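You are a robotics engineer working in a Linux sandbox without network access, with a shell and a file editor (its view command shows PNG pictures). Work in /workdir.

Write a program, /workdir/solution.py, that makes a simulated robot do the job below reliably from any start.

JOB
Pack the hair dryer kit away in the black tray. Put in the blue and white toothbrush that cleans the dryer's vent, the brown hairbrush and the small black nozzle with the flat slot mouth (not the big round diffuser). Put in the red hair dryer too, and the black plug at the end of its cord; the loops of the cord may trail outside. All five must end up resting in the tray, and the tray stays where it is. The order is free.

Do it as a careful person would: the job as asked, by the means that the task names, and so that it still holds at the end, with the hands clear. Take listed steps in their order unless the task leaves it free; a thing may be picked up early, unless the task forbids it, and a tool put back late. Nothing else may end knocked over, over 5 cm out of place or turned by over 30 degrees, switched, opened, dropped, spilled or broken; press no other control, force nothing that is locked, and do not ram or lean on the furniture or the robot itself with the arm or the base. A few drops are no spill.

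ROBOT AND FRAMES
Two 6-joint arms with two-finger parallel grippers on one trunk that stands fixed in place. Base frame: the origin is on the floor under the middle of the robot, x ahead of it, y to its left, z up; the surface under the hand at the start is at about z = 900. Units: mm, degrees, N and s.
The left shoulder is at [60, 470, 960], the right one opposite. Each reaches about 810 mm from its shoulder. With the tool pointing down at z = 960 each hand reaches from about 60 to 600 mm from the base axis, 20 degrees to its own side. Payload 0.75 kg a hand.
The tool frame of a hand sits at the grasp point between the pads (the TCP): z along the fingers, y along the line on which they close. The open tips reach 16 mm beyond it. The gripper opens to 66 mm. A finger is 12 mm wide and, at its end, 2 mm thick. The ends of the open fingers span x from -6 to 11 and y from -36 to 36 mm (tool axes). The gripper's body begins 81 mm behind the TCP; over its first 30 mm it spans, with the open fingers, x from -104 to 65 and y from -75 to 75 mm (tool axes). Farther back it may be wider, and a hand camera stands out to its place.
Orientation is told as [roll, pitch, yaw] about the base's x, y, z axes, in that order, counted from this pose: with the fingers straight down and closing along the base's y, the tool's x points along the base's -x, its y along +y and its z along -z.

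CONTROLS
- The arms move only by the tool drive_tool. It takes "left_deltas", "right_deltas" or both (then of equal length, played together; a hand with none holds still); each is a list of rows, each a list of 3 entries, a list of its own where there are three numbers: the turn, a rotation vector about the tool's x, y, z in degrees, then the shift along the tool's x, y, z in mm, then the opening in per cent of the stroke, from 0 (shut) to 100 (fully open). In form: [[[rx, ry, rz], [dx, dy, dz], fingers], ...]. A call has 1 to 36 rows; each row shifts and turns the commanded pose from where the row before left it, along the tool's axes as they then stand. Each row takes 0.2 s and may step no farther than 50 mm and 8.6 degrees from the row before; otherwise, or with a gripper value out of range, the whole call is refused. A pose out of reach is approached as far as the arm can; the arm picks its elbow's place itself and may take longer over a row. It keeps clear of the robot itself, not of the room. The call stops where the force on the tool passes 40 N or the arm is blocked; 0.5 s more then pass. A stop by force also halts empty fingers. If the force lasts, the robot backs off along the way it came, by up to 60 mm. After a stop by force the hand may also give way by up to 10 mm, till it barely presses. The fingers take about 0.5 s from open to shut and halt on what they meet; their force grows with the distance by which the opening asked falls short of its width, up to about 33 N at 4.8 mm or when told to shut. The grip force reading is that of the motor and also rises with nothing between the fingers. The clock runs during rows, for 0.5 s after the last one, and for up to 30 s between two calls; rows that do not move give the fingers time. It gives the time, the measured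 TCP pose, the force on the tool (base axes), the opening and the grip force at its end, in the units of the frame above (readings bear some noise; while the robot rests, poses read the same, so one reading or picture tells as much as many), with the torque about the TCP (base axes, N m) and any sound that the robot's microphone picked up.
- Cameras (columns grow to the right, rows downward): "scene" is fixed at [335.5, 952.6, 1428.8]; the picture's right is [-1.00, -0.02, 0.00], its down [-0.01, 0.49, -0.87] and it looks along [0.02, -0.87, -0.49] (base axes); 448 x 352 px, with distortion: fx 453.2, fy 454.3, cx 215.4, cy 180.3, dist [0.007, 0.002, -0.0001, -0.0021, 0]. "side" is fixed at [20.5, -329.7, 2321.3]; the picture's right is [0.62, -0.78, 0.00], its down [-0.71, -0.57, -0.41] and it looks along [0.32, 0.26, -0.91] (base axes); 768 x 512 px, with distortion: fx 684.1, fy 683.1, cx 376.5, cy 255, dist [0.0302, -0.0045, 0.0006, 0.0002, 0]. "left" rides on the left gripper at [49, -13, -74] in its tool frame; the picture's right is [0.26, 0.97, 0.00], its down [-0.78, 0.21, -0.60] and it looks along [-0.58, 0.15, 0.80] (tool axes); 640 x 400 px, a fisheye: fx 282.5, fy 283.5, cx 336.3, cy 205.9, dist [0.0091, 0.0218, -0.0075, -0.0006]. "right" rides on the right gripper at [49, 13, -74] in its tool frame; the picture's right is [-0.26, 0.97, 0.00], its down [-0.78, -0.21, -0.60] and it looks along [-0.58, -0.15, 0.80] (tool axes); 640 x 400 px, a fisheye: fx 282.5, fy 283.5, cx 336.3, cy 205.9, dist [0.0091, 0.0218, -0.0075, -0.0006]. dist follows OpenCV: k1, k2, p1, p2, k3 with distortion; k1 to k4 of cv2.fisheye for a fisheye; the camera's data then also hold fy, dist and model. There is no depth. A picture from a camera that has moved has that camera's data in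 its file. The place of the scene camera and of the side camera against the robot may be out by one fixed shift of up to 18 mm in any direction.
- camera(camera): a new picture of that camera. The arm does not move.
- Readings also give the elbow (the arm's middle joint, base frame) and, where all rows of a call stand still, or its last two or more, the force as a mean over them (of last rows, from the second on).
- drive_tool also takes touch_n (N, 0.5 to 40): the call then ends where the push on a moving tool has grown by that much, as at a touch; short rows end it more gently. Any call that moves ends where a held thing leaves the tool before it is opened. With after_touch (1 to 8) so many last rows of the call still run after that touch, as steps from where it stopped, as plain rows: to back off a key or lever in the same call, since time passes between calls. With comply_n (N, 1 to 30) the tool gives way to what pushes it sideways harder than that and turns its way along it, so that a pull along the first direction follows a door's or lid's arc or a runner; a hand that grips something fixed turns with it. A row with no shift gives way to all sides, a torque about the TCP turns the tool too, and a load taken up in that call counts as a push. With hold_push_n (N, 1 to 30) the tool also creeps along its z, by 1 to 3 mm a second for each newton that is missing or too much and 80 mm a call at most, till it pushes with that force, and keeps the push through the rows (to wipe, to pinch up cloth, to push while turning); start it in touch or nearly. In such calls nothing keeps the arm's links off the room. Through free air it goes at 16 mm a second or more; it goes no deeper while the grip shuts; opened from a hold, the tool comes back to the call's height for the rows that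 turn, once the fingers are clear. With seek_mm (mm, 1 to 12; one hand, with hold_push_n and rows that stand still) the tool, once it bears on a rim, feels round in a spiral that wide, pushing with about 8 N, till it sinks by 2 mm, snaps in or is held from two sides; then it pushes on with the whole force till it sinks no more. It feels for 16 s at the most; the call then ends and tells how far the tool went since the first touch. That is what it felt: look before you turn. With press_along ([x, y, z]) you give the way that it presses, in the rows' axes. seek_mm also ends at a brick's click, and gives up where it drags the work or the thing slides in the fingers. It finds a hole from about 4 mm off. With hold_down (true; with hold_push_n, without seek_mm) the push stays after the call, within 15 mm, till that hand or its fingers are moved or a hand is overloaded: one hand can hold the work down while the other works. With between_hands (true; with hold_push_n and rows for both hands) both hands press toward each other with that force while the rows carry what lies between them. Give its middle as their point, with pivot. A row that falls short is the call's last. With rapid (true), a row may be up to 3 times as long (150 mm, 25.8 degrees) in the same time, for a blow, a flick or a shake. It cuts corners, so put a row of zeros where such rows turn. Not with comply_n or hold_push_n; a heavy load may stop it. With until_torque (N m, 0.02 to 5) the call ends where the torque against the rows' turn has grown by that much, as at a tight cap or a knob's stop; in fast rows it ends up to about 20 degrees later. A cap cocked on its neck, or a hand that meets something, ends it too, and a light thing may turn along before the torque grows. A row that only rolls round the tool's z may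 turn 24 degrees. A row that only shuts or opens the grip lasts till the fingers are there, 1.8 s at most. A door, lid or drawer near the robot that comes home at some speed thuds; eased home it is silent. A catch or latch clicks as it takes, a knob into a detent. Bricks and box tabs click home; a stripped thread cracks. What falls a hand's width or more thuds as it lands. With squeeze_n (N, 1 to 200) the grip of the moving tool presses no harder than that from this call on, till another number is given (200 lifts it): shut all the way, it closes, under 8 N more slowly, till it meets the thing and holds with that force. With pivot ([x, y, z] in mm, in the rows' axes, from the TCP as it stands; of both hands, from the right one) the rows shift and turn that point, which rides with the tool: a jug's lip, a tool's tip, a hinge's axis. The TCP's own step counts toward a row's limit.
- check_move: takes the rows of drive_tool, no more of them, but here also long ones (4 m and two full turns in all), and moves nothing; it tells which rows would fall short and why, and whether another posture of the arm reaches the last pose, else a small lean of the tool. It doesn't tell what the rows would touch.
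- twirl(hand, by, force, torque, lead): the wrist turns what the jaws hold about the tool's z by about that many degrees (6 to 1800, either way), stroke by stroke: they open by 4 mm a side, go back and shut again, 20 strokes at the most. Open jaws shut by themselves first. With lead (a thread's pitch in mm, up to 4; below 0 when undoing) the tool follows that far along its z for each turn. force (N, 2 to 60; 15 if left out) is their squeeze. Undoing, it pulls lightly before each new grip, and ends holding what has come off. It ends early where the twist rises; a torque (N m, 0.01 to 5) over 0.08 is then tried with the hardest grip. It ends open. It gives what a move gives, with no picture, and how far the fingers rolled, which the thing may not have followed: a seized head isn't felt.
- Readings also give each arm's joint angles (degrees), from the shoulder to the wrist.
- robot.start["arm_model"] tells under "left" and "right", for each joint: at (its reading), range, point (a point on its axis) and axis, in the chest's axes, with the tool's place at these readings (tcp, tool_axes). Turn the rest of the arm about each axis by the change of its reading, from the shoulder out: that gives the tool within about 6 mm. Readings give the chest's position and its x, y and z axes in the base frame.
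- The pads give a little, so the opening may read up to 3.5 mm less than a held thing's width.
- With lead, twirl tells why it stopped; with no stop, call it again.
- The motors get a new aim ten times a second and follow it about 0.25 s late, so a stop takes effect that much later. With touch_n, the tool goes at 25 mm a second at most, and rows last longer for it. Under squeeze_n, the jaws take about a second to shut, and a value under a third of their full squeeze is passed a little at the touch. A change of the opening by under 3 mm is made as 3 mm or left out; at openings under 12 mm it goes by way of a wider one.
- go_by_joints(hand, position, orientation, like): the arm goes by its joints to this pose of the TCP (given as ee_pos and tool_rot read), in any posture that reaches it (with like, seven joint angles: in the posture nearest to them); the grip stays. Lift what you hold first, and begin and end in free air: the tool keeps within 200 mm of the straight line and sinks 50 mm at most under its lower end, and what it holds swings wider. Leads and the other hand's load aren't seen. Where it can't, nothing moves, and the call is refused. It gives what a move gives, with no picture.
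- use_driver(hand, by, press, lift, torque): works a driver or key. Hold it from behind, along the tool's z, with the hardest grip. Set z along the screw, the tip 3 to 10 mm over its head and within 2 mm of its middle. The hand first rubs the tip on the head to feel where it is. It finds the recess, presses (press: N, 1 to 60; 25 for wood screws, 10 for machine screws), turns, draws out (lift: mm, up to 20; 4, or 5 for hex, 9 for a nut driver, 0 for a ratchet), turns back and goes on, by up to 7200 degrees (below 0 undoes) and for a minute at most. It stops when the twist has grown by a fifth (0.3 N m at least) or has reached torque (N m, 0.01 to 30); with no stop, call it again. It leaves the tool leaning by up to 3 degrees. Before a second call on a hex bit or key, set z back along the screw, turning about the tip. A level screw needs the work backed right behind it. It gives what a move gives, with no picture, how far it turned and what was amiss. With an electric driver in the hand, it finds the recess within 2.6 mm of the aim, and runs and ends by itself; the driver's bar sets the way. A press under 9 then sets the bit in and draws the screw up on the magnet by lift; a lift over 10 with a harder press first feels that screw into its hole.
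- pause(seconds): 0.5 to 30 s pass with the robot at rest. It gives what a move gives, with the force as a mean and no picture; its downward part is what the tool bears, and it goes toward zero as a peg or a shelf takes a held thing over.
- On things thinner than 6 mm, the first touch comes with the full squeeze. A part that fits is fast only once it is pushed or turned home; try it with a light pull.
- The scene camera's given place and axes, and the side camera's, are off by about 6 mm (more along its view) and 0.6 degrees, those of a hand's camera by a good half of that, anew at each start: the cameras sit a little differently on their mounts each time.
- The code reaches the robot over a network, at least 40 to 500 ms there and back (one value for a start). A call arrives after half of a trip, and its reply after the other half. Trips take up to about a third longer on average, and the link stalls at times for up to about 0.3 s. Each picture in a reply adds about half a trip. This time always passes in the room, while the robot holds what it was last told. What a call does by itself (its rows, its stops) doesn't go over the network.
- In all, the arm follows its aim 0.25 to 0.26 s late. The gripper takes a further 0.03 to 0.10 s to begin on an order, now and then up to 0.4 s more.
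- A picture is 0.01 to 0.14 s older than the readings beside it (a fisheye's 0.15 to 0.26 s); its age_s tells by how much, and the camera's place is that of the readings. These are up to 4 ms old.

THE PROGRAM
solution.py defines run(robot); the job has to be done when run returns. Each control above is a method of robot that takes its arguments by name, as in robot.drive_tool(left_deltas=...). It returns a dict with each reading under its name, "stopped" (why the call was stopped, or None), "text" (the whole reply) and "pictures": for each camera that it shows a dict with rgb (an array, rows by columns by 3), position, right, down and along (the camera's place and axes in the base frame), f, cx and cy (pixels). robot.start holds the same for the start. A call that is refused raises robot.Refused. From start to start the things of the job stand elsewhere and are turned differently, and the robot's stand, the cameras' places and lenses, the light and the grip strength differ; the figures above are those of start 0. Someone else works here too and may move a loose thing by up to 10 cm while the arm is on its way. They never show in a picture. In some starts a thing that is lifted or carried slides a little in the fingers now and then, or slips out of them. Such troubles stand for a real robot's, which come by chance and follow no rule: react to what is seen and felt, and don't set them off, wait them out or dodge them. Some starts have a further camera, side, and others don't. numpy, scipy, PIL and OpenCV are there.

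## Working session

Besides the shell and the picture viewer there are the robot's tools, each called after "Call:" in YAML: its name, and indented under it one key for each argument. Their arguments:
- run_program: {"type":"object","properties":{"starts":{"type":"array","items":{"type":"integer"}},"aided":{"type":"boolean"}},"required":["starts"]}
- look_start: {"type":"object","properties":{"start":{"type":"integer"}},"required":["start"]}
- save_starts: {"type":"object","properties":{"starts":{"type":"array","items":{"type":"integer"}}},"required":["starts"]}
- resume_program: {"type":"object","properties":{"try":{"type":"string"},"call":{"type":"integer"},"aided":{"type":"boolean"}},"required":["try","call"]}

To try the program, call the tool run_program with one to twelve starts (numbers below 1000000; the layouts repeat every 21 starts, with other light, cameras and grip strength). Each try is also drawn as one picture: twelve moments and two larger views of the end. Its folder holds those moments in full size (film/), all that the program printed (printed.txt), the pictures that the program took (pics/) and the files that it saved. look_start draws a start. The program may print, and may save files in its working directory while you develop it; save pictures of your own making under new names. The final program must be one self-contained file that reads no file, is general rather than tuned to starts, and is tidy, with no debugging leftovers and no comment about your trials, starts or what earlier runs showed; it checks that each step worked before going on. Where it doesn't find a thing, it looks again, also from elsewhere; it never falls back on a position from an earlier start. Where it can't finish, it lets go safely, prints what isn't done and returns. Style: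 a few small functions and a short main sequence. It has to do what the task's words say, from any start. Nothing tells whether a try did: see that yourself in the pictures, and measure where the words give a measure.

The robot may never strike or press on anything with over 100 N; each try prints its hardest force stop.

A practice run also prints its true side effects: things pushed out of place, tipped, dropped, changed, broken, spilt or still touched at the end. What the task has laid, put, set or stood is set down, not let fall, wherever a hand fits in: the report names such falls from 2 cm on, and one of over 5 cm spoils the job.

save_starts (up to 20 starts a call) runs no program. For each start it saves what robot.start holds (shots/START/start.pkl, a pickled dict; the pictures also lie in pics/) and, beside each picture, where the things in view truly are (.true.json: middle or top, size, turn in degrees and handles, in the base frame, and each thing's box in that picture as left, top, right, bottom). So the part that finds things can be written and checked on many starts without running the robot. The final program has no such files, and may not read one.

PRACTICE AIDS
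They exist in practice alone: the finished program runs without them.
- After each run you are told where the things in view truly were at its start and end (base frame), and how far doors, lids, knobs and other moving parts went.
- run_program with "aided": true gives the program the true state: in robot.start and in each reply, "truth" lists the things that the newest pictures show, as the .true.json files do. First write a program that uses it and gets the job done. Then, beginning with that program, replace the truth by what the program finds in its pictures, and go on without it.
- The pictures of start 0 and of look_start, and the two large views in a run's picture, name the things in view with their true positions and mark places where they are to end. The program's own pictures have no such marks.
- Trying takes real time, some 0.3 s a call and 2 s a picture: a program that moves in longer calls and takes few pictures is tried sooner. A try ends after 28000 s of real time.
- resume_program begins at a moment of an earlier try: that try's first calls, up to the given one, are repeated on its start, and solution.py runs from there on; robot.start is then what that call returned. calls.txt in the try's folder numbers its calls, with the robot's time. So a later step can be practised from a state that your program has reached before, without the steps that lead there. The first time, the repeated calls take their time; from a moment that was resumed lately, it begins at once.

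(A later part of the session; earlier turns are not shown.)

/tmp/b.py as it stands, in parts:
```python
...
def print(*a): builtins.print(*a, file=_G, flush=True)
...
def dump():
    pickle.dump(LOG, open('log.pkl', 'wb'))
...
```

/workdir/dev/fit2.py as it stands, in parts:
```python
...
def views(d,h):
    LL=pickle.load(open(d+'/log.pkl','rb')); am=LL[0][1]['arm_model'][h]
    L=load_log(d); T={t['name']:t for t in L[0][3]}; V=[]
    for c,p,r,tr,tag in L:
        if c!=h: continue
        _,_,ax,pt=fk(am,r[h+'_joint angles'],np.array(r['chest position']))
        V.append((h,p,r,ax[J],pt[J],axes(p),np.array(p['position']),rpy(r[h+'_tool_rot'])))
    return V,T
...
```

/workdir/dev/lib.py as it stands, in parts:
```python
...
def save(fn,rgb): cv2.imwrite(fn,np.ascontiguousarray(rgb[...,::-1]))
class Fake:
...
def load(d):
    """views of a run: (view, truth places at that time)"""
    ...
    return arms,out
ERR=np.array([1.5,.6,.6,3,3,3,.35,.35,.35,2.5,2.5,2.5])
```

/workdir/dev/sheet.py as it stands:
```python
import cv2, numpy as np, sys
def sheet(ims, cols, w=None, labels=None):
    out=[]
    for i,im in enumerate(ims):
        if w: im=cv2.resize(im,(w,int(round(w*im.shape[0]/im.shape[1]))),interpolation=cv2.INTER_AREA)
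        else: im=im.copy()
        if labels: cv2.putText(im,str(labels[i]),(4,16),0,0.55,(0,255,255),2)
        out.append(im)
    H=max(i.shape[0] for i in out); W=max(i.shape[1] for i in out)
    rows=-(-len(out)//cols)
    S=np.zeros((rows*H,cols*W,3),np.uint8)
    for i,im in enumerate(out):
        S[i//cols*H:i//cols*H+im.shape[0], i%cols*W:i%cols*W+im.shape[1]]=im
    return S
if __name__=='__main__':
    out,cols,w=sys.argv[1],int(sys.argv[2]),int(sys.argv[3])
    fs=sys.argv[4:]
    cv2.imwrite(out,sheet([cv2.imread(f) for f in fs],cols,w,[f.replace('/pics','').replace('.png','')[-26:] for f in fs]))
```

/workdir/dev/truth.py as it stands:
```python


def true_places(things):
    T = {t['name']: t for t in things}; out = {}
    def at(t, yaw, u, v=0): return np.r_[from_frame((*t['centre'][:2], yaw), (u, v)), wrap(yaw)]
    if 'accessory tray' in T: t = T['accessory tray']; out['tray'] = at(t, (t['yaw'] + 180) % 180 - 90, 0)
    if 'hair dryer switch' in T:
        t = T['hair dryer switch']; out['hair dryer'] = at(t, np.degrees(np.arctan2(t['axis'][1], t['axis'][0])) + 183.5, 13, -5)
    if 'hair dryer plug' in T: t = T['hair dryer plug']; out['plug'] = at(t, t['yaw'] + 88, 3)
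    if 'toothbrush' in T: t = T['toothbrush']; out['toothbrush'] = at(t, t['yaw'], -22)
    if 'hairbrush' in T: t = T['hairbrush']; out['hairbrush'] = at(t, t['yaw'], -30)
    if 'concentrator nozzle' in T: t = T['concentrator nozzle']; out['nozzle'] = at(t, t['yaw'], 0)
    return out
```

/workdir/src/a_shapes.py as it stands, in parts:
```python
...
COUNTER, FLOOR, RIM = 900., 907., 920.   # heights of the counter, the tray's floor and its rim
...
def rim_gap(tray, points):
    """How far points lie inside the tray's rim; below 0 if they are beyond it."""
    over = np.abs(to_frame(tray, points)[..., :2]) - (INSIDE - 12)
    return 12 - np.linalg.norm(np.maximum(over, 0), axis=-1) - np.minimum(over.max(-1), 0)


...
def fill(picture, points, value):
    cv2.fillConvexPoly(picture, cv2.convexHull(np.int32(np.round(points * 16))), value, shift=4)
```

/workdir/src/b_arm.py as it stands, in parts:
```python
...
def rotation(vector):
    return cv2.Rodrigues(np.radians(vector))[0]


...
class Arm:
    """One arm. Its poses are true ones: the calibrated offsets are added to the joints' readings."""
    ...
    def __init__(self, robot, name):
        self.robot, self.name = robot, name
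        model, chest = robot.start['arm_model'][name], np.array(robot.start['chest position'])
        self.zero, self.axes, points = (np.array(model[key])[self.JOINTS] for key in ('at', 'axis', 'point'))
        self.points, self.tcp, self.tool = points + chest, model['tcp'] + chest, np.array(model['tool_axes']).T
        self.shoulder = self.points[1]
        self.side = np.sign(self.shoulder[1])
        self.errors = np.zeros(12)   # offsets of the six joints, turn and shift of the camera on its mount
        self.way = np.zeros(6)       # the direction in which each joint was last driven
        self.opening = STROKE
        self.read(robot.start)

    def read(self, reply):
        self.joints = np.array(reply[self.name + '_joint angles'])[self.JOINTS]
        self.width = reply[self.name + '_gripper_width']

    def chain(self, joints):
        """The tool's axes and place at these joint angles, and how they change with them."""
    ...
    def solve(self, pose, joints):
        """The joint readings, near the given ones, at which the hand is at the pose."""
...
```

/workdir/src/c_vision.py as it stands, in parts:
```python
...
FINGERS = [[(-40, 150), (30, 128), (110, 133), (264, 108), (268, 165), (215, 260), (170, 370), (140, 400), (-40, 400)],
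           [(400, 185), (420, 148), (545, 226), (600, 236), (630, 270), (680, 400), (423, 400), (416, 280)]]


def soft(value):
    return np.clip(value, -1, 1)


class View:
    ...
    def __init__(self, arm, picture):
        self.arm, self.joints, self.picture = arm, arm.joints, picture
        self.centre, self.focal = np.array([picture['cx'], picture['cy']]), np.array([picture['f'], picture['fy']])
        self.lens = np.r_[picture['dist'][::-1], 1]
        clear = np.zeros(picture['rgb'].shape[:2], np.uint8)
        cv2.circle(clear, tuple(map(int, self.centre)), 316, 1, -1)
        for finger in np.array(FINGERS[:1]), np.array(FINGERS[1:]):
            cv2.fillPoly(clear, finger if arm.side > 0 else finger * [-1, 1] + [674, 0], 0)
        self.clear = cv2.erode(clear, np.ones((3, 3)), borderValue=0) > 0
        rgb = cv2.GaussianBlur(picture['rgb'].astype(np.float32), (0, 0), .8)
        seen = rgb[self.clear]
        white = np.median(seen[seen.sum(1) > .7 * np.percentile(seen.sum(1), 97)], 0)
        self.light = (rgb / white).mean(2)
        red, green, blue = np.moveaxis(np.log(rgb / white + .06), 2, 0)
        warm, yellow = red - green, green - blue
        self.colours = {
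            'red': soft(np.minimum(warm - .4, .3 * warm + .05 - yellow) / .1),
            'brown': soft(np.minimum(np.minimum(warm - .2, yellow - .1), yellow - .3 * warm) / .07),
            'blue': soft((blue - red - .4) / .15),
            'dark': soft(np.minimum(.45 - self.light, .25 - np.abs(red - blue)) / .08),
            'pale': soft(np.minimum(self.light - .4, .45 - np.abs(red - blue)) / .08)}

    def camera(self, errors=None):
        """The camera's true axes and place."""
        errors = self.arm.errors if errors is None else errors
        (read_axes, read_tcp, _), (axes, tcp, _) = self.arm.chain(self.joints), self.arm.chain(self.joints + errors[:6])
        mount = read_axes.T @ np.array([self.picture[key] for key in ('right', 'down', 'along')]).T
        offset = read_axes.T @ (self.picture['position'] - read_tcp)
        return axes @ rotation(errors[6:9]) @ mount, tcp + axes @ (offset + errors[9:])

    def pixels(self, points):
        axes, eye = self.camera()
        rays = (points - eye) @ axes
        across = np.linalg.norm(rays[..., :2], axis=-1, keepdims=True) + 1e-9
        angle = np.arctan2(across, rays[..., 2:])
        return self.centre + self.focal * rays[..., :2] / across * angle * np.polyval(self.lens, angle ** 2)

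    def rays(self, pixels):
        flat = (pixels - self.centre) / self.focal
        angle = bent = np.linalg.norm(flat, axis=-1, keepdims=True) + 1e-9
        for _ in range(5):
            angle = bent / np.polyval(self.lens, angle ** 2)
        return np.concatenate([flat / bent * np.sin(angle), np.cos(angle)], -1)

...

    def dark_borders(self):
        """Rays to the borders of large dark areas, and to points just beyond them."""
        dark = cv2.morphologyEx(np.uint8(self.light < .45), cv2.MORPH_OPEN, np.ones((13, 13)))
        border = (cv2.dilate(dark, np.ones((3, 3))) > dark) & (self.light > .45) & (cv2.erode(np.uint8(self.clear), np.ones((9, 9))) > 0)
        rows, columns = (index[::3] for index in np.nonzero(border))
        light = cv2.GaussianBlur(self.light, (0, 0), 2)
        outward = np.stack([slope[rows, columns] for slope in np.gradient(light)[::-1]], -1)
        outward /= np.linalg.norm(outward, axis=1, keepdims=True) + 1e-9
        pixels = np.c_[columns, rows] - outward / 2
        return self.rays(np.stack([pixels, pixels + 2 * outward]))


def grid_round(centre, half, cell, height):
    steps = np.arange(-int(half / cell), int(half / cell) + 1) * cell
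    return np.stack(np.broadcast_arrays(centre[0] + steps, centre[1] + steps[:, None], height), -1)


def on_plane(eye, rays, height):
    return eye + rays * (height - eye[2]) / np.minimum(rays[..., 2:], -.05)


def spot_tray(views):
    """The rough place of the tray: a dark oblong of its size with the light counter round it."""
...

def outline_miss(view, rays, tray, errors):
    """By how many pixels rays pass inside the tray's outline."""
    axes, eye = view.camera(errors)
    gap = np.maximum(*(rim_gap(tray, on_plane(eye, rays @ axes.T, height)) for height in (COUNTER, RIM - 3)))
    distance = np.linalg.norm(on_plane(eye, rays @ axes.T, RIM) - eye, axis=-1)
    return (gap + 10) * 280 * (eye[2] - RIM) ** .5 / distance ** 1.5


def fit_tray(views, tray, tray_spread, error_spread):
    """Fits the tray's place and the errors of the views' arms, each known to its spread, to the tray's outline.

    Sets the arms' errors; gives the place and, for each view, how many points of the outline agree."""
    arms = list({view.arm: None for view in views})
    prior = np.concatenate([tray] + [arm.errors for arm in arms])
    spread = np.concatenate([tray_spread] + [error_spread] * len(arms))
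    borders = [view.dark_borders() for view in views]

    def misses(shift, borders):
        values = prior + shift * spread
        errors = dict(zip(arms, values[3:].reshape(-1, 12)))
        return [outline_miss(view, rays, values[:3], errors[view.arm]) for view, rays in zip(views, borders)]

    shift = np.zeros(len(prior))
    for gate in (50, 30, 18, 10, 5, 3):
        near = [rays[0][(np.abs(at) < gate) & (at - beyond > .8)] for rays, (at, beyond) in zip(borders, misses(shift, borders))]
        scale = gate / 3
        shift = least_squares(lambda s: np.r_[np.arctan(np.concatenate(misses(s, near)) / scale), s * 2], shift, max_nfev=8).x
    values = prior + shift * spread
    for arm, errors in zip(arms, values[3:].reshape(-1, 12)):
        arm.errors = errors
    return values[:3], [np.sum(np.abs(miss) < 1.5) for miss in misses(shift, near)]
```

```bash
cd /workdir; python - <<'E'
import re
p='src/b_arm.py'; s=open(p).read()
s=s.replace("""        self.errors = np.zeros(12)   # offsets of the six joints, turn and shift of the camera on its mount
""","""        self.errors = np.zeros(9)    # the offsets of the six joints, and the camera's turn on its mount
        self.eye = np.array([49., -13 * self.side, -74])   # the camera's place in the tool's frame
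""")
open(p,'w').write(s)
p='src/c_vision.py'; s=open(p).read()
a=s.index("    def camera(self"); b=s.index("    def pixels(self")
s=s[:a]+'''    def camera(self, errors=None):
        """The camera's true axes and place."""
        errors = self.arm.errors if errors is None else errors
        axes, tcp, _ = self.arm.chain(self.joints + errors[:6])
        return axes @ rotation(errors[6:]) @ self.mount, tcp + axes @ self.arm.eye

'''+s[b:]
s=s.replace("""        self.arm, self.joints, self.picture = arm, arm.joints, picture
""","""        self.arm, self.joints, self.picture = arm, arm.joints, picture
        self.mount = arm.chain(arm.joints)[0].T @ np.array([picture[key] for key in ('right', 'down', 'along')]).T
""")
a=s.index("    def dark_borders(self"); b=s.index("def grid_round")
s=s[:a]+'''    def tray_border(self, tray):
        """Rays to the border of the dark areas that lie mostly on the tray, and to points just beyond it."""
        dark = cv2.morphologyEx(np.uint8((self.light < .45) & self.clear), cv2.MORPH_OPEN, np.ones((13, 13)))
        count, areas = cv2.connectedComponents(dark)
        rows, columns = (index[::7] for index in np.nonzero(dark))
        inside = outline_miss(self, self.rays(np.c_[columns, rows]), tray) > 0
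        dark = (np.bincount(areas[rows, columns], inside - .4, count) > 10)[areas]
        border = (cv2.dilate(np.uint8(dark), np.ones((3, 3))) > dark) & (self.light > .45) & (cv2.erode(np.uint8(self.clear), np.ones((7, 7))) > 0)
        rows, columns = (index[::3] for index in np.nonzero(border))
        light = cv2.GaussianBlur(self.light, (0, 0), 2)
        outward = np.stack([slope[rows, columns] for slope in np.gradient(light)[::-1]], -1)
        outward /= np.linalg.norm(outward, axis=1, keepdims=True) + 1e-9
        pixels = np.c_[columns, rows] - outward / 2
        return self.rays(np.stack([pixels, pixels + 2 * outward]))


def place_camera(views):
    """Finds where an arm's camera sits on its hand, from the corners of the fingertips in its pictures."""
    arm, dark = views[0].arm, soft((.45 - np.max([view.light for view in views], 0)) / .1)
    across, offsets = [], []
    for (corner, *edges), y in zip(np.array(TIPS) * [int(arm.side), 1], (-33.8, 33.8)):
        wedge = -np.ones((33, 33), np.float32)
        fill(wedge, 16 + np.array([(0, 0), *edges, sum(edges)]), 1)
        left, top = corner + (307, -30)
        score = cv2.filter2D(dark, -1, wedge / wedge.size)[top:top + 61, left:left + 61]
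        if score.max() < .9:
            return False
        ray = views[0].mount @ views[0].rays(np.add((left, top), cv2.minMaxLoc(score)[3]))
        across.append(np.eye(3) - np.outer(ray, ray))
        offsets.append(across[-1] @ (8.6, y * arm.side, 16))
    arm.eye = np.linalg.solve(sum(across), sum(offsets))
    return True


'''+s[b:]
s=s.replace("""(423, 400), (416, 280)]]
""","""(423, 400), (416, 280)]]
TIPS = [[(-90, 127), (-40, 5), (-2, 40)], [(90, 171), (34, 22), (-18, 36)]]   # corner, from the middle column, and edges
""")
s=s.replace("def outline_miss(view, rays, tray, errors):","def outline_miss(view, rays, tray, errors=None):")
a=s.index("def fit_tray(")
s=s[:a]+'''def fit_tray(views, tray, spread):
    """Fits the tray's place and the errors of the views' arms, known so far to that spread, to the tray's outline.

    Sets the arms' errors; gives the place and, for each view, how many points of the outline agree."""
    arms = list({view.arm: None for view in views})
    prior = np.concatenate([tray] + [arm.errors for arm in arms])
    spread = np.concatenate([[30, 30, 5]] + [spread] * len(arms))

    def misses(shift, borders):
        values = prior + shift * spread
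        errors = dict(zip(arms, values[3:].reshape(-1, 9)))
        return [outline_miss(view, rays, values[:3], errors[view.arm]) for view, rays in zip(views, borders)]

    borders, shift = [view.tray_border(tray) for view in views], np.zeros(len(prior))
    for gate in (100, 40, 15, 6, 3):
        near = [rays[0][(np.abs(at) < gate) & (at - beyond > .8)] for rays, (at, beyond) in zip(borders, misses(shift, borders))]
        shift = least_squares(lambda s: np.r_[np.arctan(np.concatenate(misses(s, near)) * 3 / gate), s * 2], shift, max_nfev=8).x
    values = prior + shift * spread
    for arm, errors in zip(arms, values[3:].reshape(-1, 9)):
        arm.errors = errors
    return values[:3], [np.sum(np.abs(miss) < 1.5) for miss in misses(shift, near)]
'''
open(p,'w').write(s)
p='dev/lib.py'; s=open(p).read()
s=s.replace("ERR=np.array([1.5,.6,.6,3,3,3,.35,.35,.35,2.5,2.5,2.5])","ERR=np.array([1.,.6,.6,3,3,3,.35,.35,.35])")
open(p,'w').write(s)
E
cat > dev/c1.py <<'E'
from lib import *
from multiprocessing import Pool
def one(d):
    arms,V=load(d); P=V[0][1]; L=[v for v,_ in V if v.arm.name=='left'][:8]; R=[v for v,_ in V if v.arm.name=='right'][:6]
    ok=place_camera(L),place_camera(R)
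    t0=time.time(); t=spot_tray(L+R); txt=f'{d} {ok} true {P["tray"]} spot {t-P["tray"]}'
    t,n=fit_tray(L+R,t,ERR); txt+=f' both {t-P["tray"]} {[int(x) for x in n]} t{time.time()-t0:.0f}\n'
    for a in arms.values(): txt+=f'     {a.errors} {a.eye}\n'
    ims=[]
    for v in L+R:
        im=v.picture['rgb'].copy(); rays=v.tray_border(t)[0]; m=outline_miss(v,rays,t,None)
        ax,eye=v.camera()
        for u,k in zip(v.pixels(eye+rays@ax.T*100),m): cv2.circle(im,tuple(map(int,u)),2,(0,255,0) if abs(k)<1 else (255,160,0) if 0<k<5 else (0,160,255) if -5<k<0 else (255,0,0),-1)
        ims.append(im)
    save(f'/workdir/v/cal{d[-3:]}.png',sheet(ims,4,400))
    return txt,(d,t,{n:(a.errors,a.eye) for n,a in arms.items()})
if __name__=='__main__':
    R=Pool(2).map(one,sorted(x[14:] for x in glob.glob('/workdir/runs/010_*'))); print(''.join(r[0] for r in R)); pickle.dump({r[1][0]:r[1][1:] for r in R},open('/workdir/dev/cal.pkl','wb'))
E
cd dev; export OMP_NUM_THREADS=1; python c1.py
```

```text
010_start105 (True, True) true [470. 130.   0.] spot [10. 22.  0.] both [ 12.1 -11.2  -0.7] [163, 175, 65, 208, 77, 37, 0, 94, 0, 0, 50, 153, 163, 197] t3
     [ 0.  -0.5  1.   2.9 -5.4  2.2  0.2  0.2  0.1] [ 47.  -10.8 -68.2]
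     [-1.8  0.   0.8 -0.   1.1 -2.2  0.5  0.   0.1] [ 50.8   9.1 -73.6]
010_start108 (True, True) true [470.  30.   0.] spot [10. -6. -5.] both [2.7 1.5 0.6] [250, 236, 114, 94, 62, 47, 0, 175, 49, 0, 190, 152, 123, 216] t3
     [-1.3 -0.1  0.2  2.2  0.3 -0.5 -0.2 -0.2 -0. ] [ 46.8 -10.4 -73.6]
     [-0.3 -0.6  0.8  1.8 -1.5 -0.2  0.1 -0.4  0.2] [ 50.1  11.8 -75.5]
010_start109 (True, True) true [567.  79.   1.] spot [17.  9.  4.] both [-1.5 -4.7 -0.7] [159, 276, 198, 134, 81, 7, 0, 51, 19, 0, 102, 186, 181, 189] t3
     [-0.4  0.1  0.5  1.9  0.1 -3.7 -0.2 -0.1  0. ] [ 44.2 -15.2 -70. ]
     [-0.3  0.1  0.2  0.9  1.4  0.7  0.5 -0.3  0.1] [ 48.   11.4 -75.9]
010_start113 (True, True) true [520. 130.   0.] spot [  8. -18.  -5.] both [4.3 9.3 2. ] [210, 225, 151, 123, 71, 23, 0, 94, 0, 0, 93, 123, 178, 224] t2
     [-1.8  0.3  0.1  1.2  1.9 -0.8 -0.2 -0.1  0. ] [ 45.9  -9.7 -72.4]
     [ 0.1  0.3  0.3  1.7 -4.2 -4.3  0.3 -0.1  0.1] [ 56.9  11.7 -77.6]
010_start114 (True, True) true [520.  80.   0.] spot [-16.  -8.   5.] both [2.9 8.3 0.7] [229, 209, 146, 80, 36, 40, 0, 2, 37, 0, 52, 221, 172, 246] t2
     [ 0.7 -0.3  0.5 -2.5 -0.5  1.2 -0.2  0.2 -0.2] [ 46.9 -11.6 -72.2]
     [ 0.3  0.4 -0.   1.  -2.1  1.3  0.1 -0.7  0.1] [ 49.4  13.5 -76.4]
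010_start116 (True, True) true [447. 137.   1.] spot [-7.  7.  4.] both [ 2.8 -4.  -0.2] [204, 202, 88, 198, 96, 41, 0, 167, 0, 0, 134, 173, 121, 102] t2
     [-0.7  0.3 -0.3  2.4 -0.5 -3.2 -0.6 -0.1  0.1] [ 45.5 -10.6 -70.3]
     [ 0.2 -0.4  0.6 -2.2  0.3  1.8  0.3 -0.2  0.1] [ 45.8  14.6 -72.8]
010_start121 (True, True) true [470.  30.   0.] spot [2. 2. 5.] both [-3.8 -3.3 -0. ] [170, 216, 96, 89, 31, 46, 0, 177, 13, 0, 153, 147, 101, 251] t2
     [ 0.8  0.4  0.2 -1.3 -0.5 -0.6  0.2 -0.4  0.3] [ 49.1 -13.  -76.1]
     [ 1.4 -0.2  0.7 -2.7  0.8  2.5  0.5 -0.5  0.1] [ 50.   17.6 -75.6]
010_start123 (True, True) true [470. 130.   0.] spot [  2. -10.   5.] both [3.8 2.8 0.5] [249, 216, 144, 130, 86, 41, 0, 145, 0, 0, 149, 163, 191, 200] t2
     [-0.5  0.2  0.2  0.  -0.3  1.5 -0.3  0.   0. ] [ 53.4 -12.4 -76.3]
     [ 0.6 -0.1  0.5 -0.1 -2.4  0.1  0.1 -0.3  0.4] [ 49.5  16.2 -68.2]
```

View /workdir/v/cal105.png

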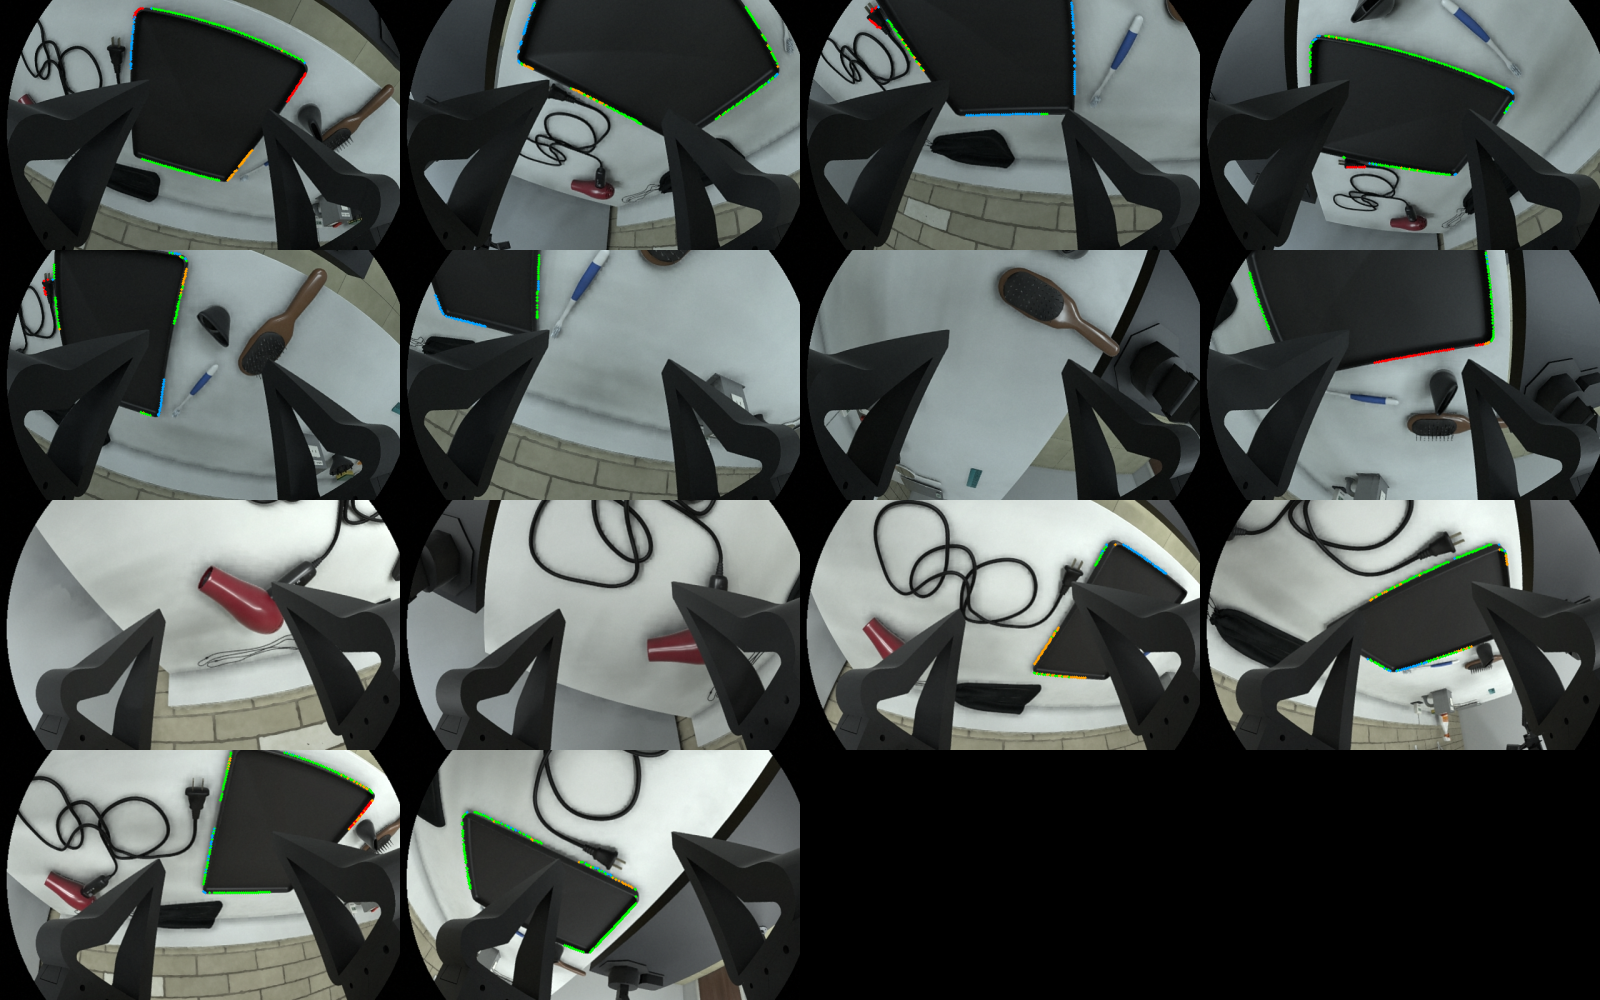

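```bash
cd /workdir/dev; cat > c2.py <<'E'
from lib import *
from multiprocessing import Pool
CAL=pickle.load(open('cal.pkl','rb'))
def ways(d):
    L=pickle.load(open(f'/workdir/runs/{d}/log.pkl','rb')); st=L[0][-1]; arms={n:Arm(Fake(st),n) for n in('left','right')}
    out=[]; way={n:np.zeros(6) for n in arms}
    for e in L[1:]:
        r=e[-1]
        if 'left_ee_pos' in r:
            for n,a in arms.items():
                old=a.joints; a.read(r); dd=a.joints-old; way[n]=np.where(abs(dd)>1,np.sign(dd),way[n])
        for c,p in r.get('pictures',{}).items():
            if c in arms: out.append(way[c].copy())
    return out
def torques(arm,j):
    ax,tcp,S=arm.chain(j)
    com=ax@np.array([0,0,-110.])  # hand's centre of mass from the TCP
    Sz=S[2]+np.radians(np.cross(S[3:].T,com))[:,2]
    return -np.degrees(Sz)/np.array([1,400,400,100,100,100])
def one(d):
    arms,V=load(d); W=ways(d); t,C=CAL[d]; true=V[0][1]['tray']
    for n,a in arms.items(): a.errors,a.eye=C[n]
    D=[]
    for (v,_),w in zip(V,W):
        b=v.tray_border(t)
        if b.shape[1]<10: continue
        at,be=outline_miss(v,b,t); k=(abs(at)<12)&(at-be>.8)
        if k.sum()>15: D.append((v,b[0][k][::2],w,torques(v.arm,v.joints)))
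    txt=d+f' {len(D)} views\n'
    for name,sb,sg,sv in (('base',0,0,0),('back',1,0,0),('sag',0,1,0),('gsign',0,0,1),('all',1,1,1)):
        def res(x):
            tr=true+x[:3]*[30,30,5]; o=[]
            for v,r,w,g in D:
                p=x[3:].reshape(2,27)[int(v.arm.side<0)]; e=p[:9]*ERR; e[:6]+=sb*p[9:15]*w+sg*p[15:21]*g*2+sv*p[21:27]*np.tanh(g/.03)
                o.append(outline_miss(v,r,tr,e))
            return np.concatenate(o)
        x=np.zeros(57); x[:3]=(t-true)/[30,30,5]; x[3:12]=C['left'][0]/ERR; x[30:39]=C['right'][0]/ERR
        for sc in (4,1.5): x=least_squares(lambda x:np.r_[np.arctan(res(x)/sc),x*1.5],x,max_nfev=8).x
        r=abs(res(x)); p=x[3:].reshape(2,27)
        txt+=f'  {name:6s} med {np.median(r):.2f} p80 {np.percentile(r,80):.2f} tray {x[:3]*[30,30,5]}'
        if sb: txt+=f' back {p[0,9:15]} {p[1,9:15]}'
        if sg: txt+=f' sag {p[0,15:21]*2} {p[1,15:21]*2}'
        if sv: txt+=f' gs {p[0,21:27]} {p[1,21:27]}'
        txt+='\n'
    return txt
if __name__=='__main__': print(''.join(Pool(2).map(one,sorted(CAL))))
E
export OMP_NUM_THREADS=1; time python c2.py
```

```text
010_start105 19 views
  base   med 0.99 p80 2.53 tray [10.7 -9.5 -0.6]
  back   med 0.80 p80 2.05 tray [10.7 -8.6 -0.5] back [ 0.  -0.1 -0.2 -0.1 -0.2  0.2] [-0.3 -0.2 -0.3 -0.2  0.2 -0.6]
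  sag    med 0.90 p80 2.34 tray [  8.2 -14.9  -1.3] sag [ 0.  -0.  -0.8 -0.1  1.4  0. ] [-0.  -0.2  0.6  2.6 -1.2 -0. ]
  gsign  med 0.89 p80 2.25 tray [  8.  -13.5  -1.1] gs [ 0.   0.1 -0.4 -0.   0.5  0.1] [-0.  -0.7  1.3  0.2 -0.3 -0. ]
  all    med 0.68 p80 1.89 tray [  5.6 -13.4  -1.2] back [ 0.  -0.1 -0.2 -0.1 -0.1  0.3] [-0.1 -0.1 -0.2  0.   0.1 -0.3] sag [-0.   0.7  0.3  0.4 -1.8  0. ] [ 0.  -0.7  1.2  2.3 -0.9 -0. ] gs [ 0.  -0.5 -0.3  0.   0.4  0. ] [ 0.  -0.3  0.9 -0.2 -0.3 -0. ]
010_start108 19 views
  base   med 0.65 p80 1.64 tray [1.  1.2 0.4]
  back   med 0.57 p80 1.53 tray [2.5 2.2 0.5] back [-0.1 -0.  -0.  -0.  -0.1 -0.1] [-0.  -0.  -0.   0.1  0.1 -0.2]
  sag    med 0.58 p80 1.61 tray [-2.8 -2.1 -0.1] sag [-0.  -0.1  0.5  0.4 -0.3  0. ] [ 0.  -1.2  2.2  1.3  0.2 -0. ]
  gsign  med 0.59 p80 1.53 tray [0.3 0.6 0.3] gs [-0.  -0.2  0.4  0.1  0.1  0. ] [-0.  -0.6  1.  -0.2  0.1 -0. ]
  all    med 0.51 p80 1.36 tray [ 0.5 -0.7  0. ] back [-0.1 -0.1 -0.  -0.  -0.1 -0.1] [ 0.  -0.  -0.   0.2 -0.   0.1] sag [ 0.  -0.1  0.2 -0.5 -0.9  0. ] [ 0.  -0.8  1.1  2.7 -0.4 -0. ] gs [-0.  -0.   0.3  0.1  0.2  0. ] [ 0.  -0.   0.2 -0.3  0.3 -0. ]
010_start109 20 views
  base   med 0.66 p80 1.26 tray [-0.8 -1.8 -0.4]
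  back   med 0.60 p80 1.14 tray [-0.8 -2.2 -0.4] back [-0.   0.   0.   0.1  0.  -0.1] [-0.1  0.1  0.1  0.   0.   0. ]
  sag    med 0.59 p80 1.22 tray [-0.5 -1.8 -0.4] sag [-0.  -0.2 -0.5 -0.8  0.2  0. ] [ 0.   0.5 -0.7 -0.5 -1.  -0. ]
  gsign  med 0.59 p80 1.24 tray [-1.9 -3.2 -0.5] gs [-0.   0.2 -0.2 -0.1 -0.   0. ] [-0.   0.1  0.  -0.1 -0.4 -0. ]
  all    med 0.54 p80 1.05 tray [-1.6 -5.2 -0.6] back [-0.   0.   0.1  0.1  0.  -0.1] [-0.  -0.1  0.1  0.2  0.   0.1] sag [-0.  -0.3 -0.9  0.6 -0.1  0. ] [-0.   0.2  0.1  1.6  1.5  0. ] gs [-0.   0.7 -0.1  0.   0.1  0. ] [ 0.  -0.1 -0.2 -0.1 -0.7  0. ]
010_start113 18 views
  base   med 0.69 p80 1.24 tray [2.3 7.3 1.5]
  back   med 0.62 p80 1.18 tray [0.6 5.2 1.1] back [ 0.   0.1  0.  -0.1  0.   0.1] [ 0.2  0.   0.1 -0.1 -0.2  0.1]
  sag    med 0.61 p80 1.14 tray [0.9 6.6 1.3] sag [-0.   0.2  0.4  0.8 -0.8 -0. ] [ 0.   0.1  0.9  0.7  0.1 -0. ]
  gsign  med 0.65 p80 1.21 tray [1.7 6.4 1.4] gs [-0.   0.2  0.   0.1 -0.1  0. ] [ 0.  -0.4  0.9  0.  -0.4 -0. ]
  all    med 0.51 p80 0.99 tray [-0.1  3.8  1. ] back [0.1 0.1 0.2 0.  0.  0.2] [ 0.1  0.   0.2  0.1 -0.2  0. ] sag [ 0.   0.6 -0.3  1.8 -2.4 -0. ] [0.  0.6 0.8 1.6 0.6 0. ] gs [ 0.   0.1 -0.4 -0.1  0.3 -0. ] [-0.  -1.   0.2  0.1 -0.4  0. ]
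010_start114 19 views
  base   med 0.90 p80 2.16 tray [2.6 6.9 0.5]
  back   med 0.71 p80 1.55 tray [6.2 4.9 0. ] back [-0.1 -0.2 -0.2 -0.2 -0.2 -0.2] [ 0.   0.  -0.1  0.3  0.3  0.1]
  sag    med 0.84 p80 1.86 tray [3.3 4.1 0.2] sag [-0.  -0.2 -1.4  1.5 -0.2 -0. ] [ 0.  -0.1 -0.1  1.3  1.2  0. ]
  gsign  med 0.89 p80 2.10 tray [5.3 5.8 0.6] gs [ 0.   0.3 -0.5  0.2  0.1 -0. ] [-0.   0.3 -0.2  0.   0.1 -0. ]
  all    med 0.62 p80 1.35 tray [5.7 4.2 0. ] back [-0.1 -0.3 -0.  -0.1  0.  -0.3] [-0.  -0.  -0.   0.7  0.1 -0.1] sag [-0.   0.5 -0.4 -0.1 -2.8  0. ] [-0.   0.7 -0.9  3.  -1.9  0. ] gs [ 0.   0.1 -0.1  0.   0.6  0. ] [ 0.  -0.2 -0.1  0.   0.2  0. ]
010_start116 16 views
  base   med 0.77 p80 1.55 tray [ 0.6 -2.9 -0.1]
  back   med 0.58 p80 1.25 tray [ 2.5 -0.4  0.3] back [ 0.  -0.1 -0.1 -0.   0.1  0.2] [-0.3 -0.2 -0.3  0.1  0.3 -0.2]
  sag    med 0.59 p80 1.24 tray [-3.3 -6.9 -0.6] sag [-0.  -0.   0.3  1.3 -0.5  0. ] [-0.  -1.1  2.   2.3  1.   0. ]
  gsign  med 0.68 p80 1.32 tray [-2.2 -6.1 -0.4] gs [-0.   0.1 -0.2  0.1 -0.1  0. ] [ 0.  -0.9  1.3  0.3  0.   0. ]
  all    med 0.48 p80 1.02 tray [-0.1 -2.9  0.1] back [-0.  -0.1 -0.1 -0.  -0.   0.2] [-0.3 -0.1 -0.1  0.4  0.1 -0.3] sag [ 0.  -0.1  1.1  3.4  0.4  0. ] [-0.  -0.1  0.9  0.9  0.3  0. ] gs [-0.   0.3 -0.9 -0.3 -0.3  0. ] [-0.  -0.4  0.3  0.3 -0.   0. ]
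010_start121 20 views
  base   med 0.94 p80 2.04 tray [-3.5 -3.5 -0.2]
  back   med 0.67 p80 1.60 tray [3.4 2.3 0.6] back [ 0.  -0.   0.  -0.2  0.   0.1] [-0.  -0.2 -0.2  0.5  0.   0.4]
  sag    med 0.74 p80 1.69 tray [-8.2 -8.9 -0.7] sag [-0.   0.6  0.4  2.3 -0.5  0. ] [-0.  -1.8  3.   2.3  0.3 -0. ]
  gsign  med 0.83 p80 1.91 tray [-3.7 -6.4 -0.3] gs [ 0.   0.5 -0.2  0.2  0.1  0. ] [ 0.  -0.7  1.4  0.2  0.2 -0. ]
  all    med 0.59 p80 1.28 tray [-3.9 -4.9 -0.7] back [-0.  -0.1  0.  -0.2  0.1  0.1] [ 0.2 -0.   0.1  1.1 -0.2 -0.2] sag [ 0.  -0.1 -0.1  0.  -1.8  0. ] [ 0.  -0.2  1.3  1.1 -0.9  0. ] gs [-0.   0.4  0.1  0.1  0.5  0. ] [-0.  -0.4  0.2  0.6  0.   0. ]
010_start123 15 views
  base   med 0.54 p80 1.14 tray [3.1 3.6 0.7]
  back   med 0.50 p80 1.10 tray [2.9 3.3 0.5] back [ 0.  -0.1 -0.1 -0.   0.   0. ] [ 0.1  0.  -0.   0.2  0.   0.1]
  sag    med 0.48 p80 1.07 tray [2.  2.2 0.4] sag [ 0.  -0.3  0.5  0.3 -0.6 -0. ] [ 0.   0.3 -0.2  0.5 -0.1  0. ]
  gsign  med 0.49 p80 1.10 tray [3.1 3.6 0.7] gs [-0.  -0.1  0.5  0.  -0.1 -0. ] [ 0.   0.2  0.1 -0.  -0.   0.1]
  all    med 0.46 p80 1.05 tray [1.4 1.9 0.2] back [ 0.  -0.1 -0.1  0.1 -0.1  0.1] [ 0.2 -0.1 -0.1  0.3  0.1  0.1] sag [ 0.   0.   0.6  0.2 -0.2 -0. ] [ 0.   0.6 -0.5  1.8  0.2  0. ] gs [-0.  -0.1  0.2  0.2 -0.2 -0. ] [-0.  -0.4  0.1 -0.2 -0.   0.1]

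real	1m16.581s
user	2m28.324s
sys	0m0.303s
```

```bash
cd /workdir/dev; cat > c3.py <<'E'
from lib import *
CAL=pickle.load(open('cal.pkl','rb'))
d='010_start105'
arms,V=load(d); t,C=CAL[d]
for n,a in arms.items(): a.errors,a.eye=C[n]
print([p['tray'] for v,p in V][::5])
for v,P in V:
    b=v.tray_border(t)
    if b.shape[1]<60: continue
    at,be=outline_miss(v,b,t); k=(abs(at)<12)&(at-be>.8); rays=b[0][k]
    ax,eye=v.camera()
    def res(x):
        A=rotation(x[:3])@ax; e=eye+x[3:]
        gap=np.maximum(*(rim_gap(t,on_plane(e,rays@A.T,h)) for h in(900,917))); dist=np.linalg.norm(on_plane(e,rays@A.T,RIM)-e,axis=-1)
        return (gap+10)*280*(e[2]-RIM)**.5/dist**1.5
    x=least_squares(lambda x:np.r_[np.arctan(res(x)/1.5),x/[1.5,1.5,1.5,8,8,8]],np.zeros(6)).x
    print(v.arm.name,v.joints,len(rays),x,np.percentile(abs(res(0*x)),[50,80]),np.percentile(abs(res(x)),[50,80]))
E
python c3.py; cat ../runs/010_start105/calls.txt | head -40
```

```text
[array([470., 130.,   0.]), array([470., 130.,   0.]), array([470., 130.,   0.]), array([470., 130.,   0.]), array([470., 130.,   0.])]
left [59.   9.2 71.  -9.1 96.2 57.8] 262 [0.1 0.4 0.  1.1 5.6 2.9] [0.7 4.2] [0.4 0.6]
left [ 41.2  17.2  61.7   5.5  92.8 -33.3] 219 [ 0.   0.1  0.8  0.3 -2.5  0.2] [0.7 1.5] [0.3 0.6]
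left [32.3  4.4 81.6 -0.2 74.2  2.2] 140 [ 0.5  0.2 -1.2  0.9 -3.   0.7] [2.5 3.6] [0.2 0.5]
left [ 24.6  10.7  66.3   0.2 102.8 -65.4] 224 [-0.1 -0.1 -0.1 -1.1  0.5 -1.2] [0.4 0.8] [0.4 0.7]
left [ 27.5 -10.1  89.6  -0.4 100.4  27.5] 110 [ 0.1  0.1 -1.2  3.   2.2  0.1] [0.9 2.1] [0.3 0.6]
left [11.   1.6 83.6 -2.4 80.3 10.7] 77 [ 0.5  0.7 -0.  -0.6 -2.5  2.3] [1.6 3.1] [0.3 0.5]
left [ 38.6  15.8  63.3  -0.1 100.9  98.5] 156 [ 0.1 -0.1  0.2 -0.2  6.  -0.7] [0.7 6.3] [0.3 0.5]
left [16.  26.6 66.7 -0.1 86.6 -2.3] 66 [-0.3 -0.6 -0.4 -5.   1.1  4.6] [4.1 4.6] [0.5 1. ]
left [ 24.2  -2.8 101.    0.   81.7 -97.6] 262 [-0.1  0.  -0.8  3.6 -1.6  2. ] [3.1 5. ] [0.5 1. ]
left [ 24.1  -1.5 106.3   0.   74.9 -98.3] 227 [-0.1  0.2 -0.5  2.1 -5.2  1.3] [4.5 8.4] [0.5 1.1]
right [51.9  6.  75.3 -4.3 89.4 21.5] 122 [ 0.6  0.4 -0.6  2.6 -2.5 -0.4] [1.9 2.5] [0.3 0.6]
right [ 43.3  17.2  65.7  10.5  80.1 -31.6] 179 [-0.3  1.1  0.3  6.4 -2.8  6.5] [0.6 1.3] [0.5 0.8]
right [ 68.9  16.4  67.9 -18.9  79.2  49.2] 218 [ 0.7  1.   0.8  4.5 -5.8  5.4] [0.7 4.1] [0.3 0.7]
right [ 47.1  14.9  68.9  -1.2  86.3 -82.7] 216 [ 0.1 -0.2  0.1 -0.9 -0.4 -0.9] [0.5 0.9] [0.4 0.9]
right [  54.1   40.6   36.5   -0.4  103.1 -126.2] 133 [-0.2  0.9  2.3 10.1 -1.1  1.5] [1.3 5.4] [0.5 1.2]
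right [  54.    38.9   47.4    0.    94.2 -125.7] 99 [-0.3 -0.2  2.9  5.1  1.5  4.7] [3.5 5.4] [0.7 1.3]
1 1.6 s drive_tool
2 6.8 s drive_tool
3 6.9 s camera
4 10.7 s drive_tool
5 10.8 s camera
6 13.6 s drive_tool
7 13.7 s camera
8 17.3 s drive_tool
9 17.4 s camera
10 21.6 s drive_tool
11 21.7 s camera
12 24.1 s drive_tool
13 24.2 s camera
14 28.5 s drive_tool
15 28.5 s camera
16 32.6 s drive_tool
17 32.6 s camera
18 37.1 s drive_tool
19 38.1 s drive_tool
20 38.1 s camera
21 39.4 s drive_tool
22 39.4 s camera
23 40.9 s drive_tool
24 43.6 s drive_tool
25 44.5 s drive_tool
26 44.6 s camera
27 45.6 s drive_tool
28 45.7 s camera
29 47.3 s drive_tool
30 52.1 s drive_tool
31 53.1 s drive_tool
32 53.2 s camera
33 54.4 s drive_tool
34 54.5 s camera
35 55.9 s drive_tool
36 61.9 s drive_tool
37 65.0 s drive_tool
38 65.0 s camera
39 68.3 s drive_tool
40 68.3 s camera
```

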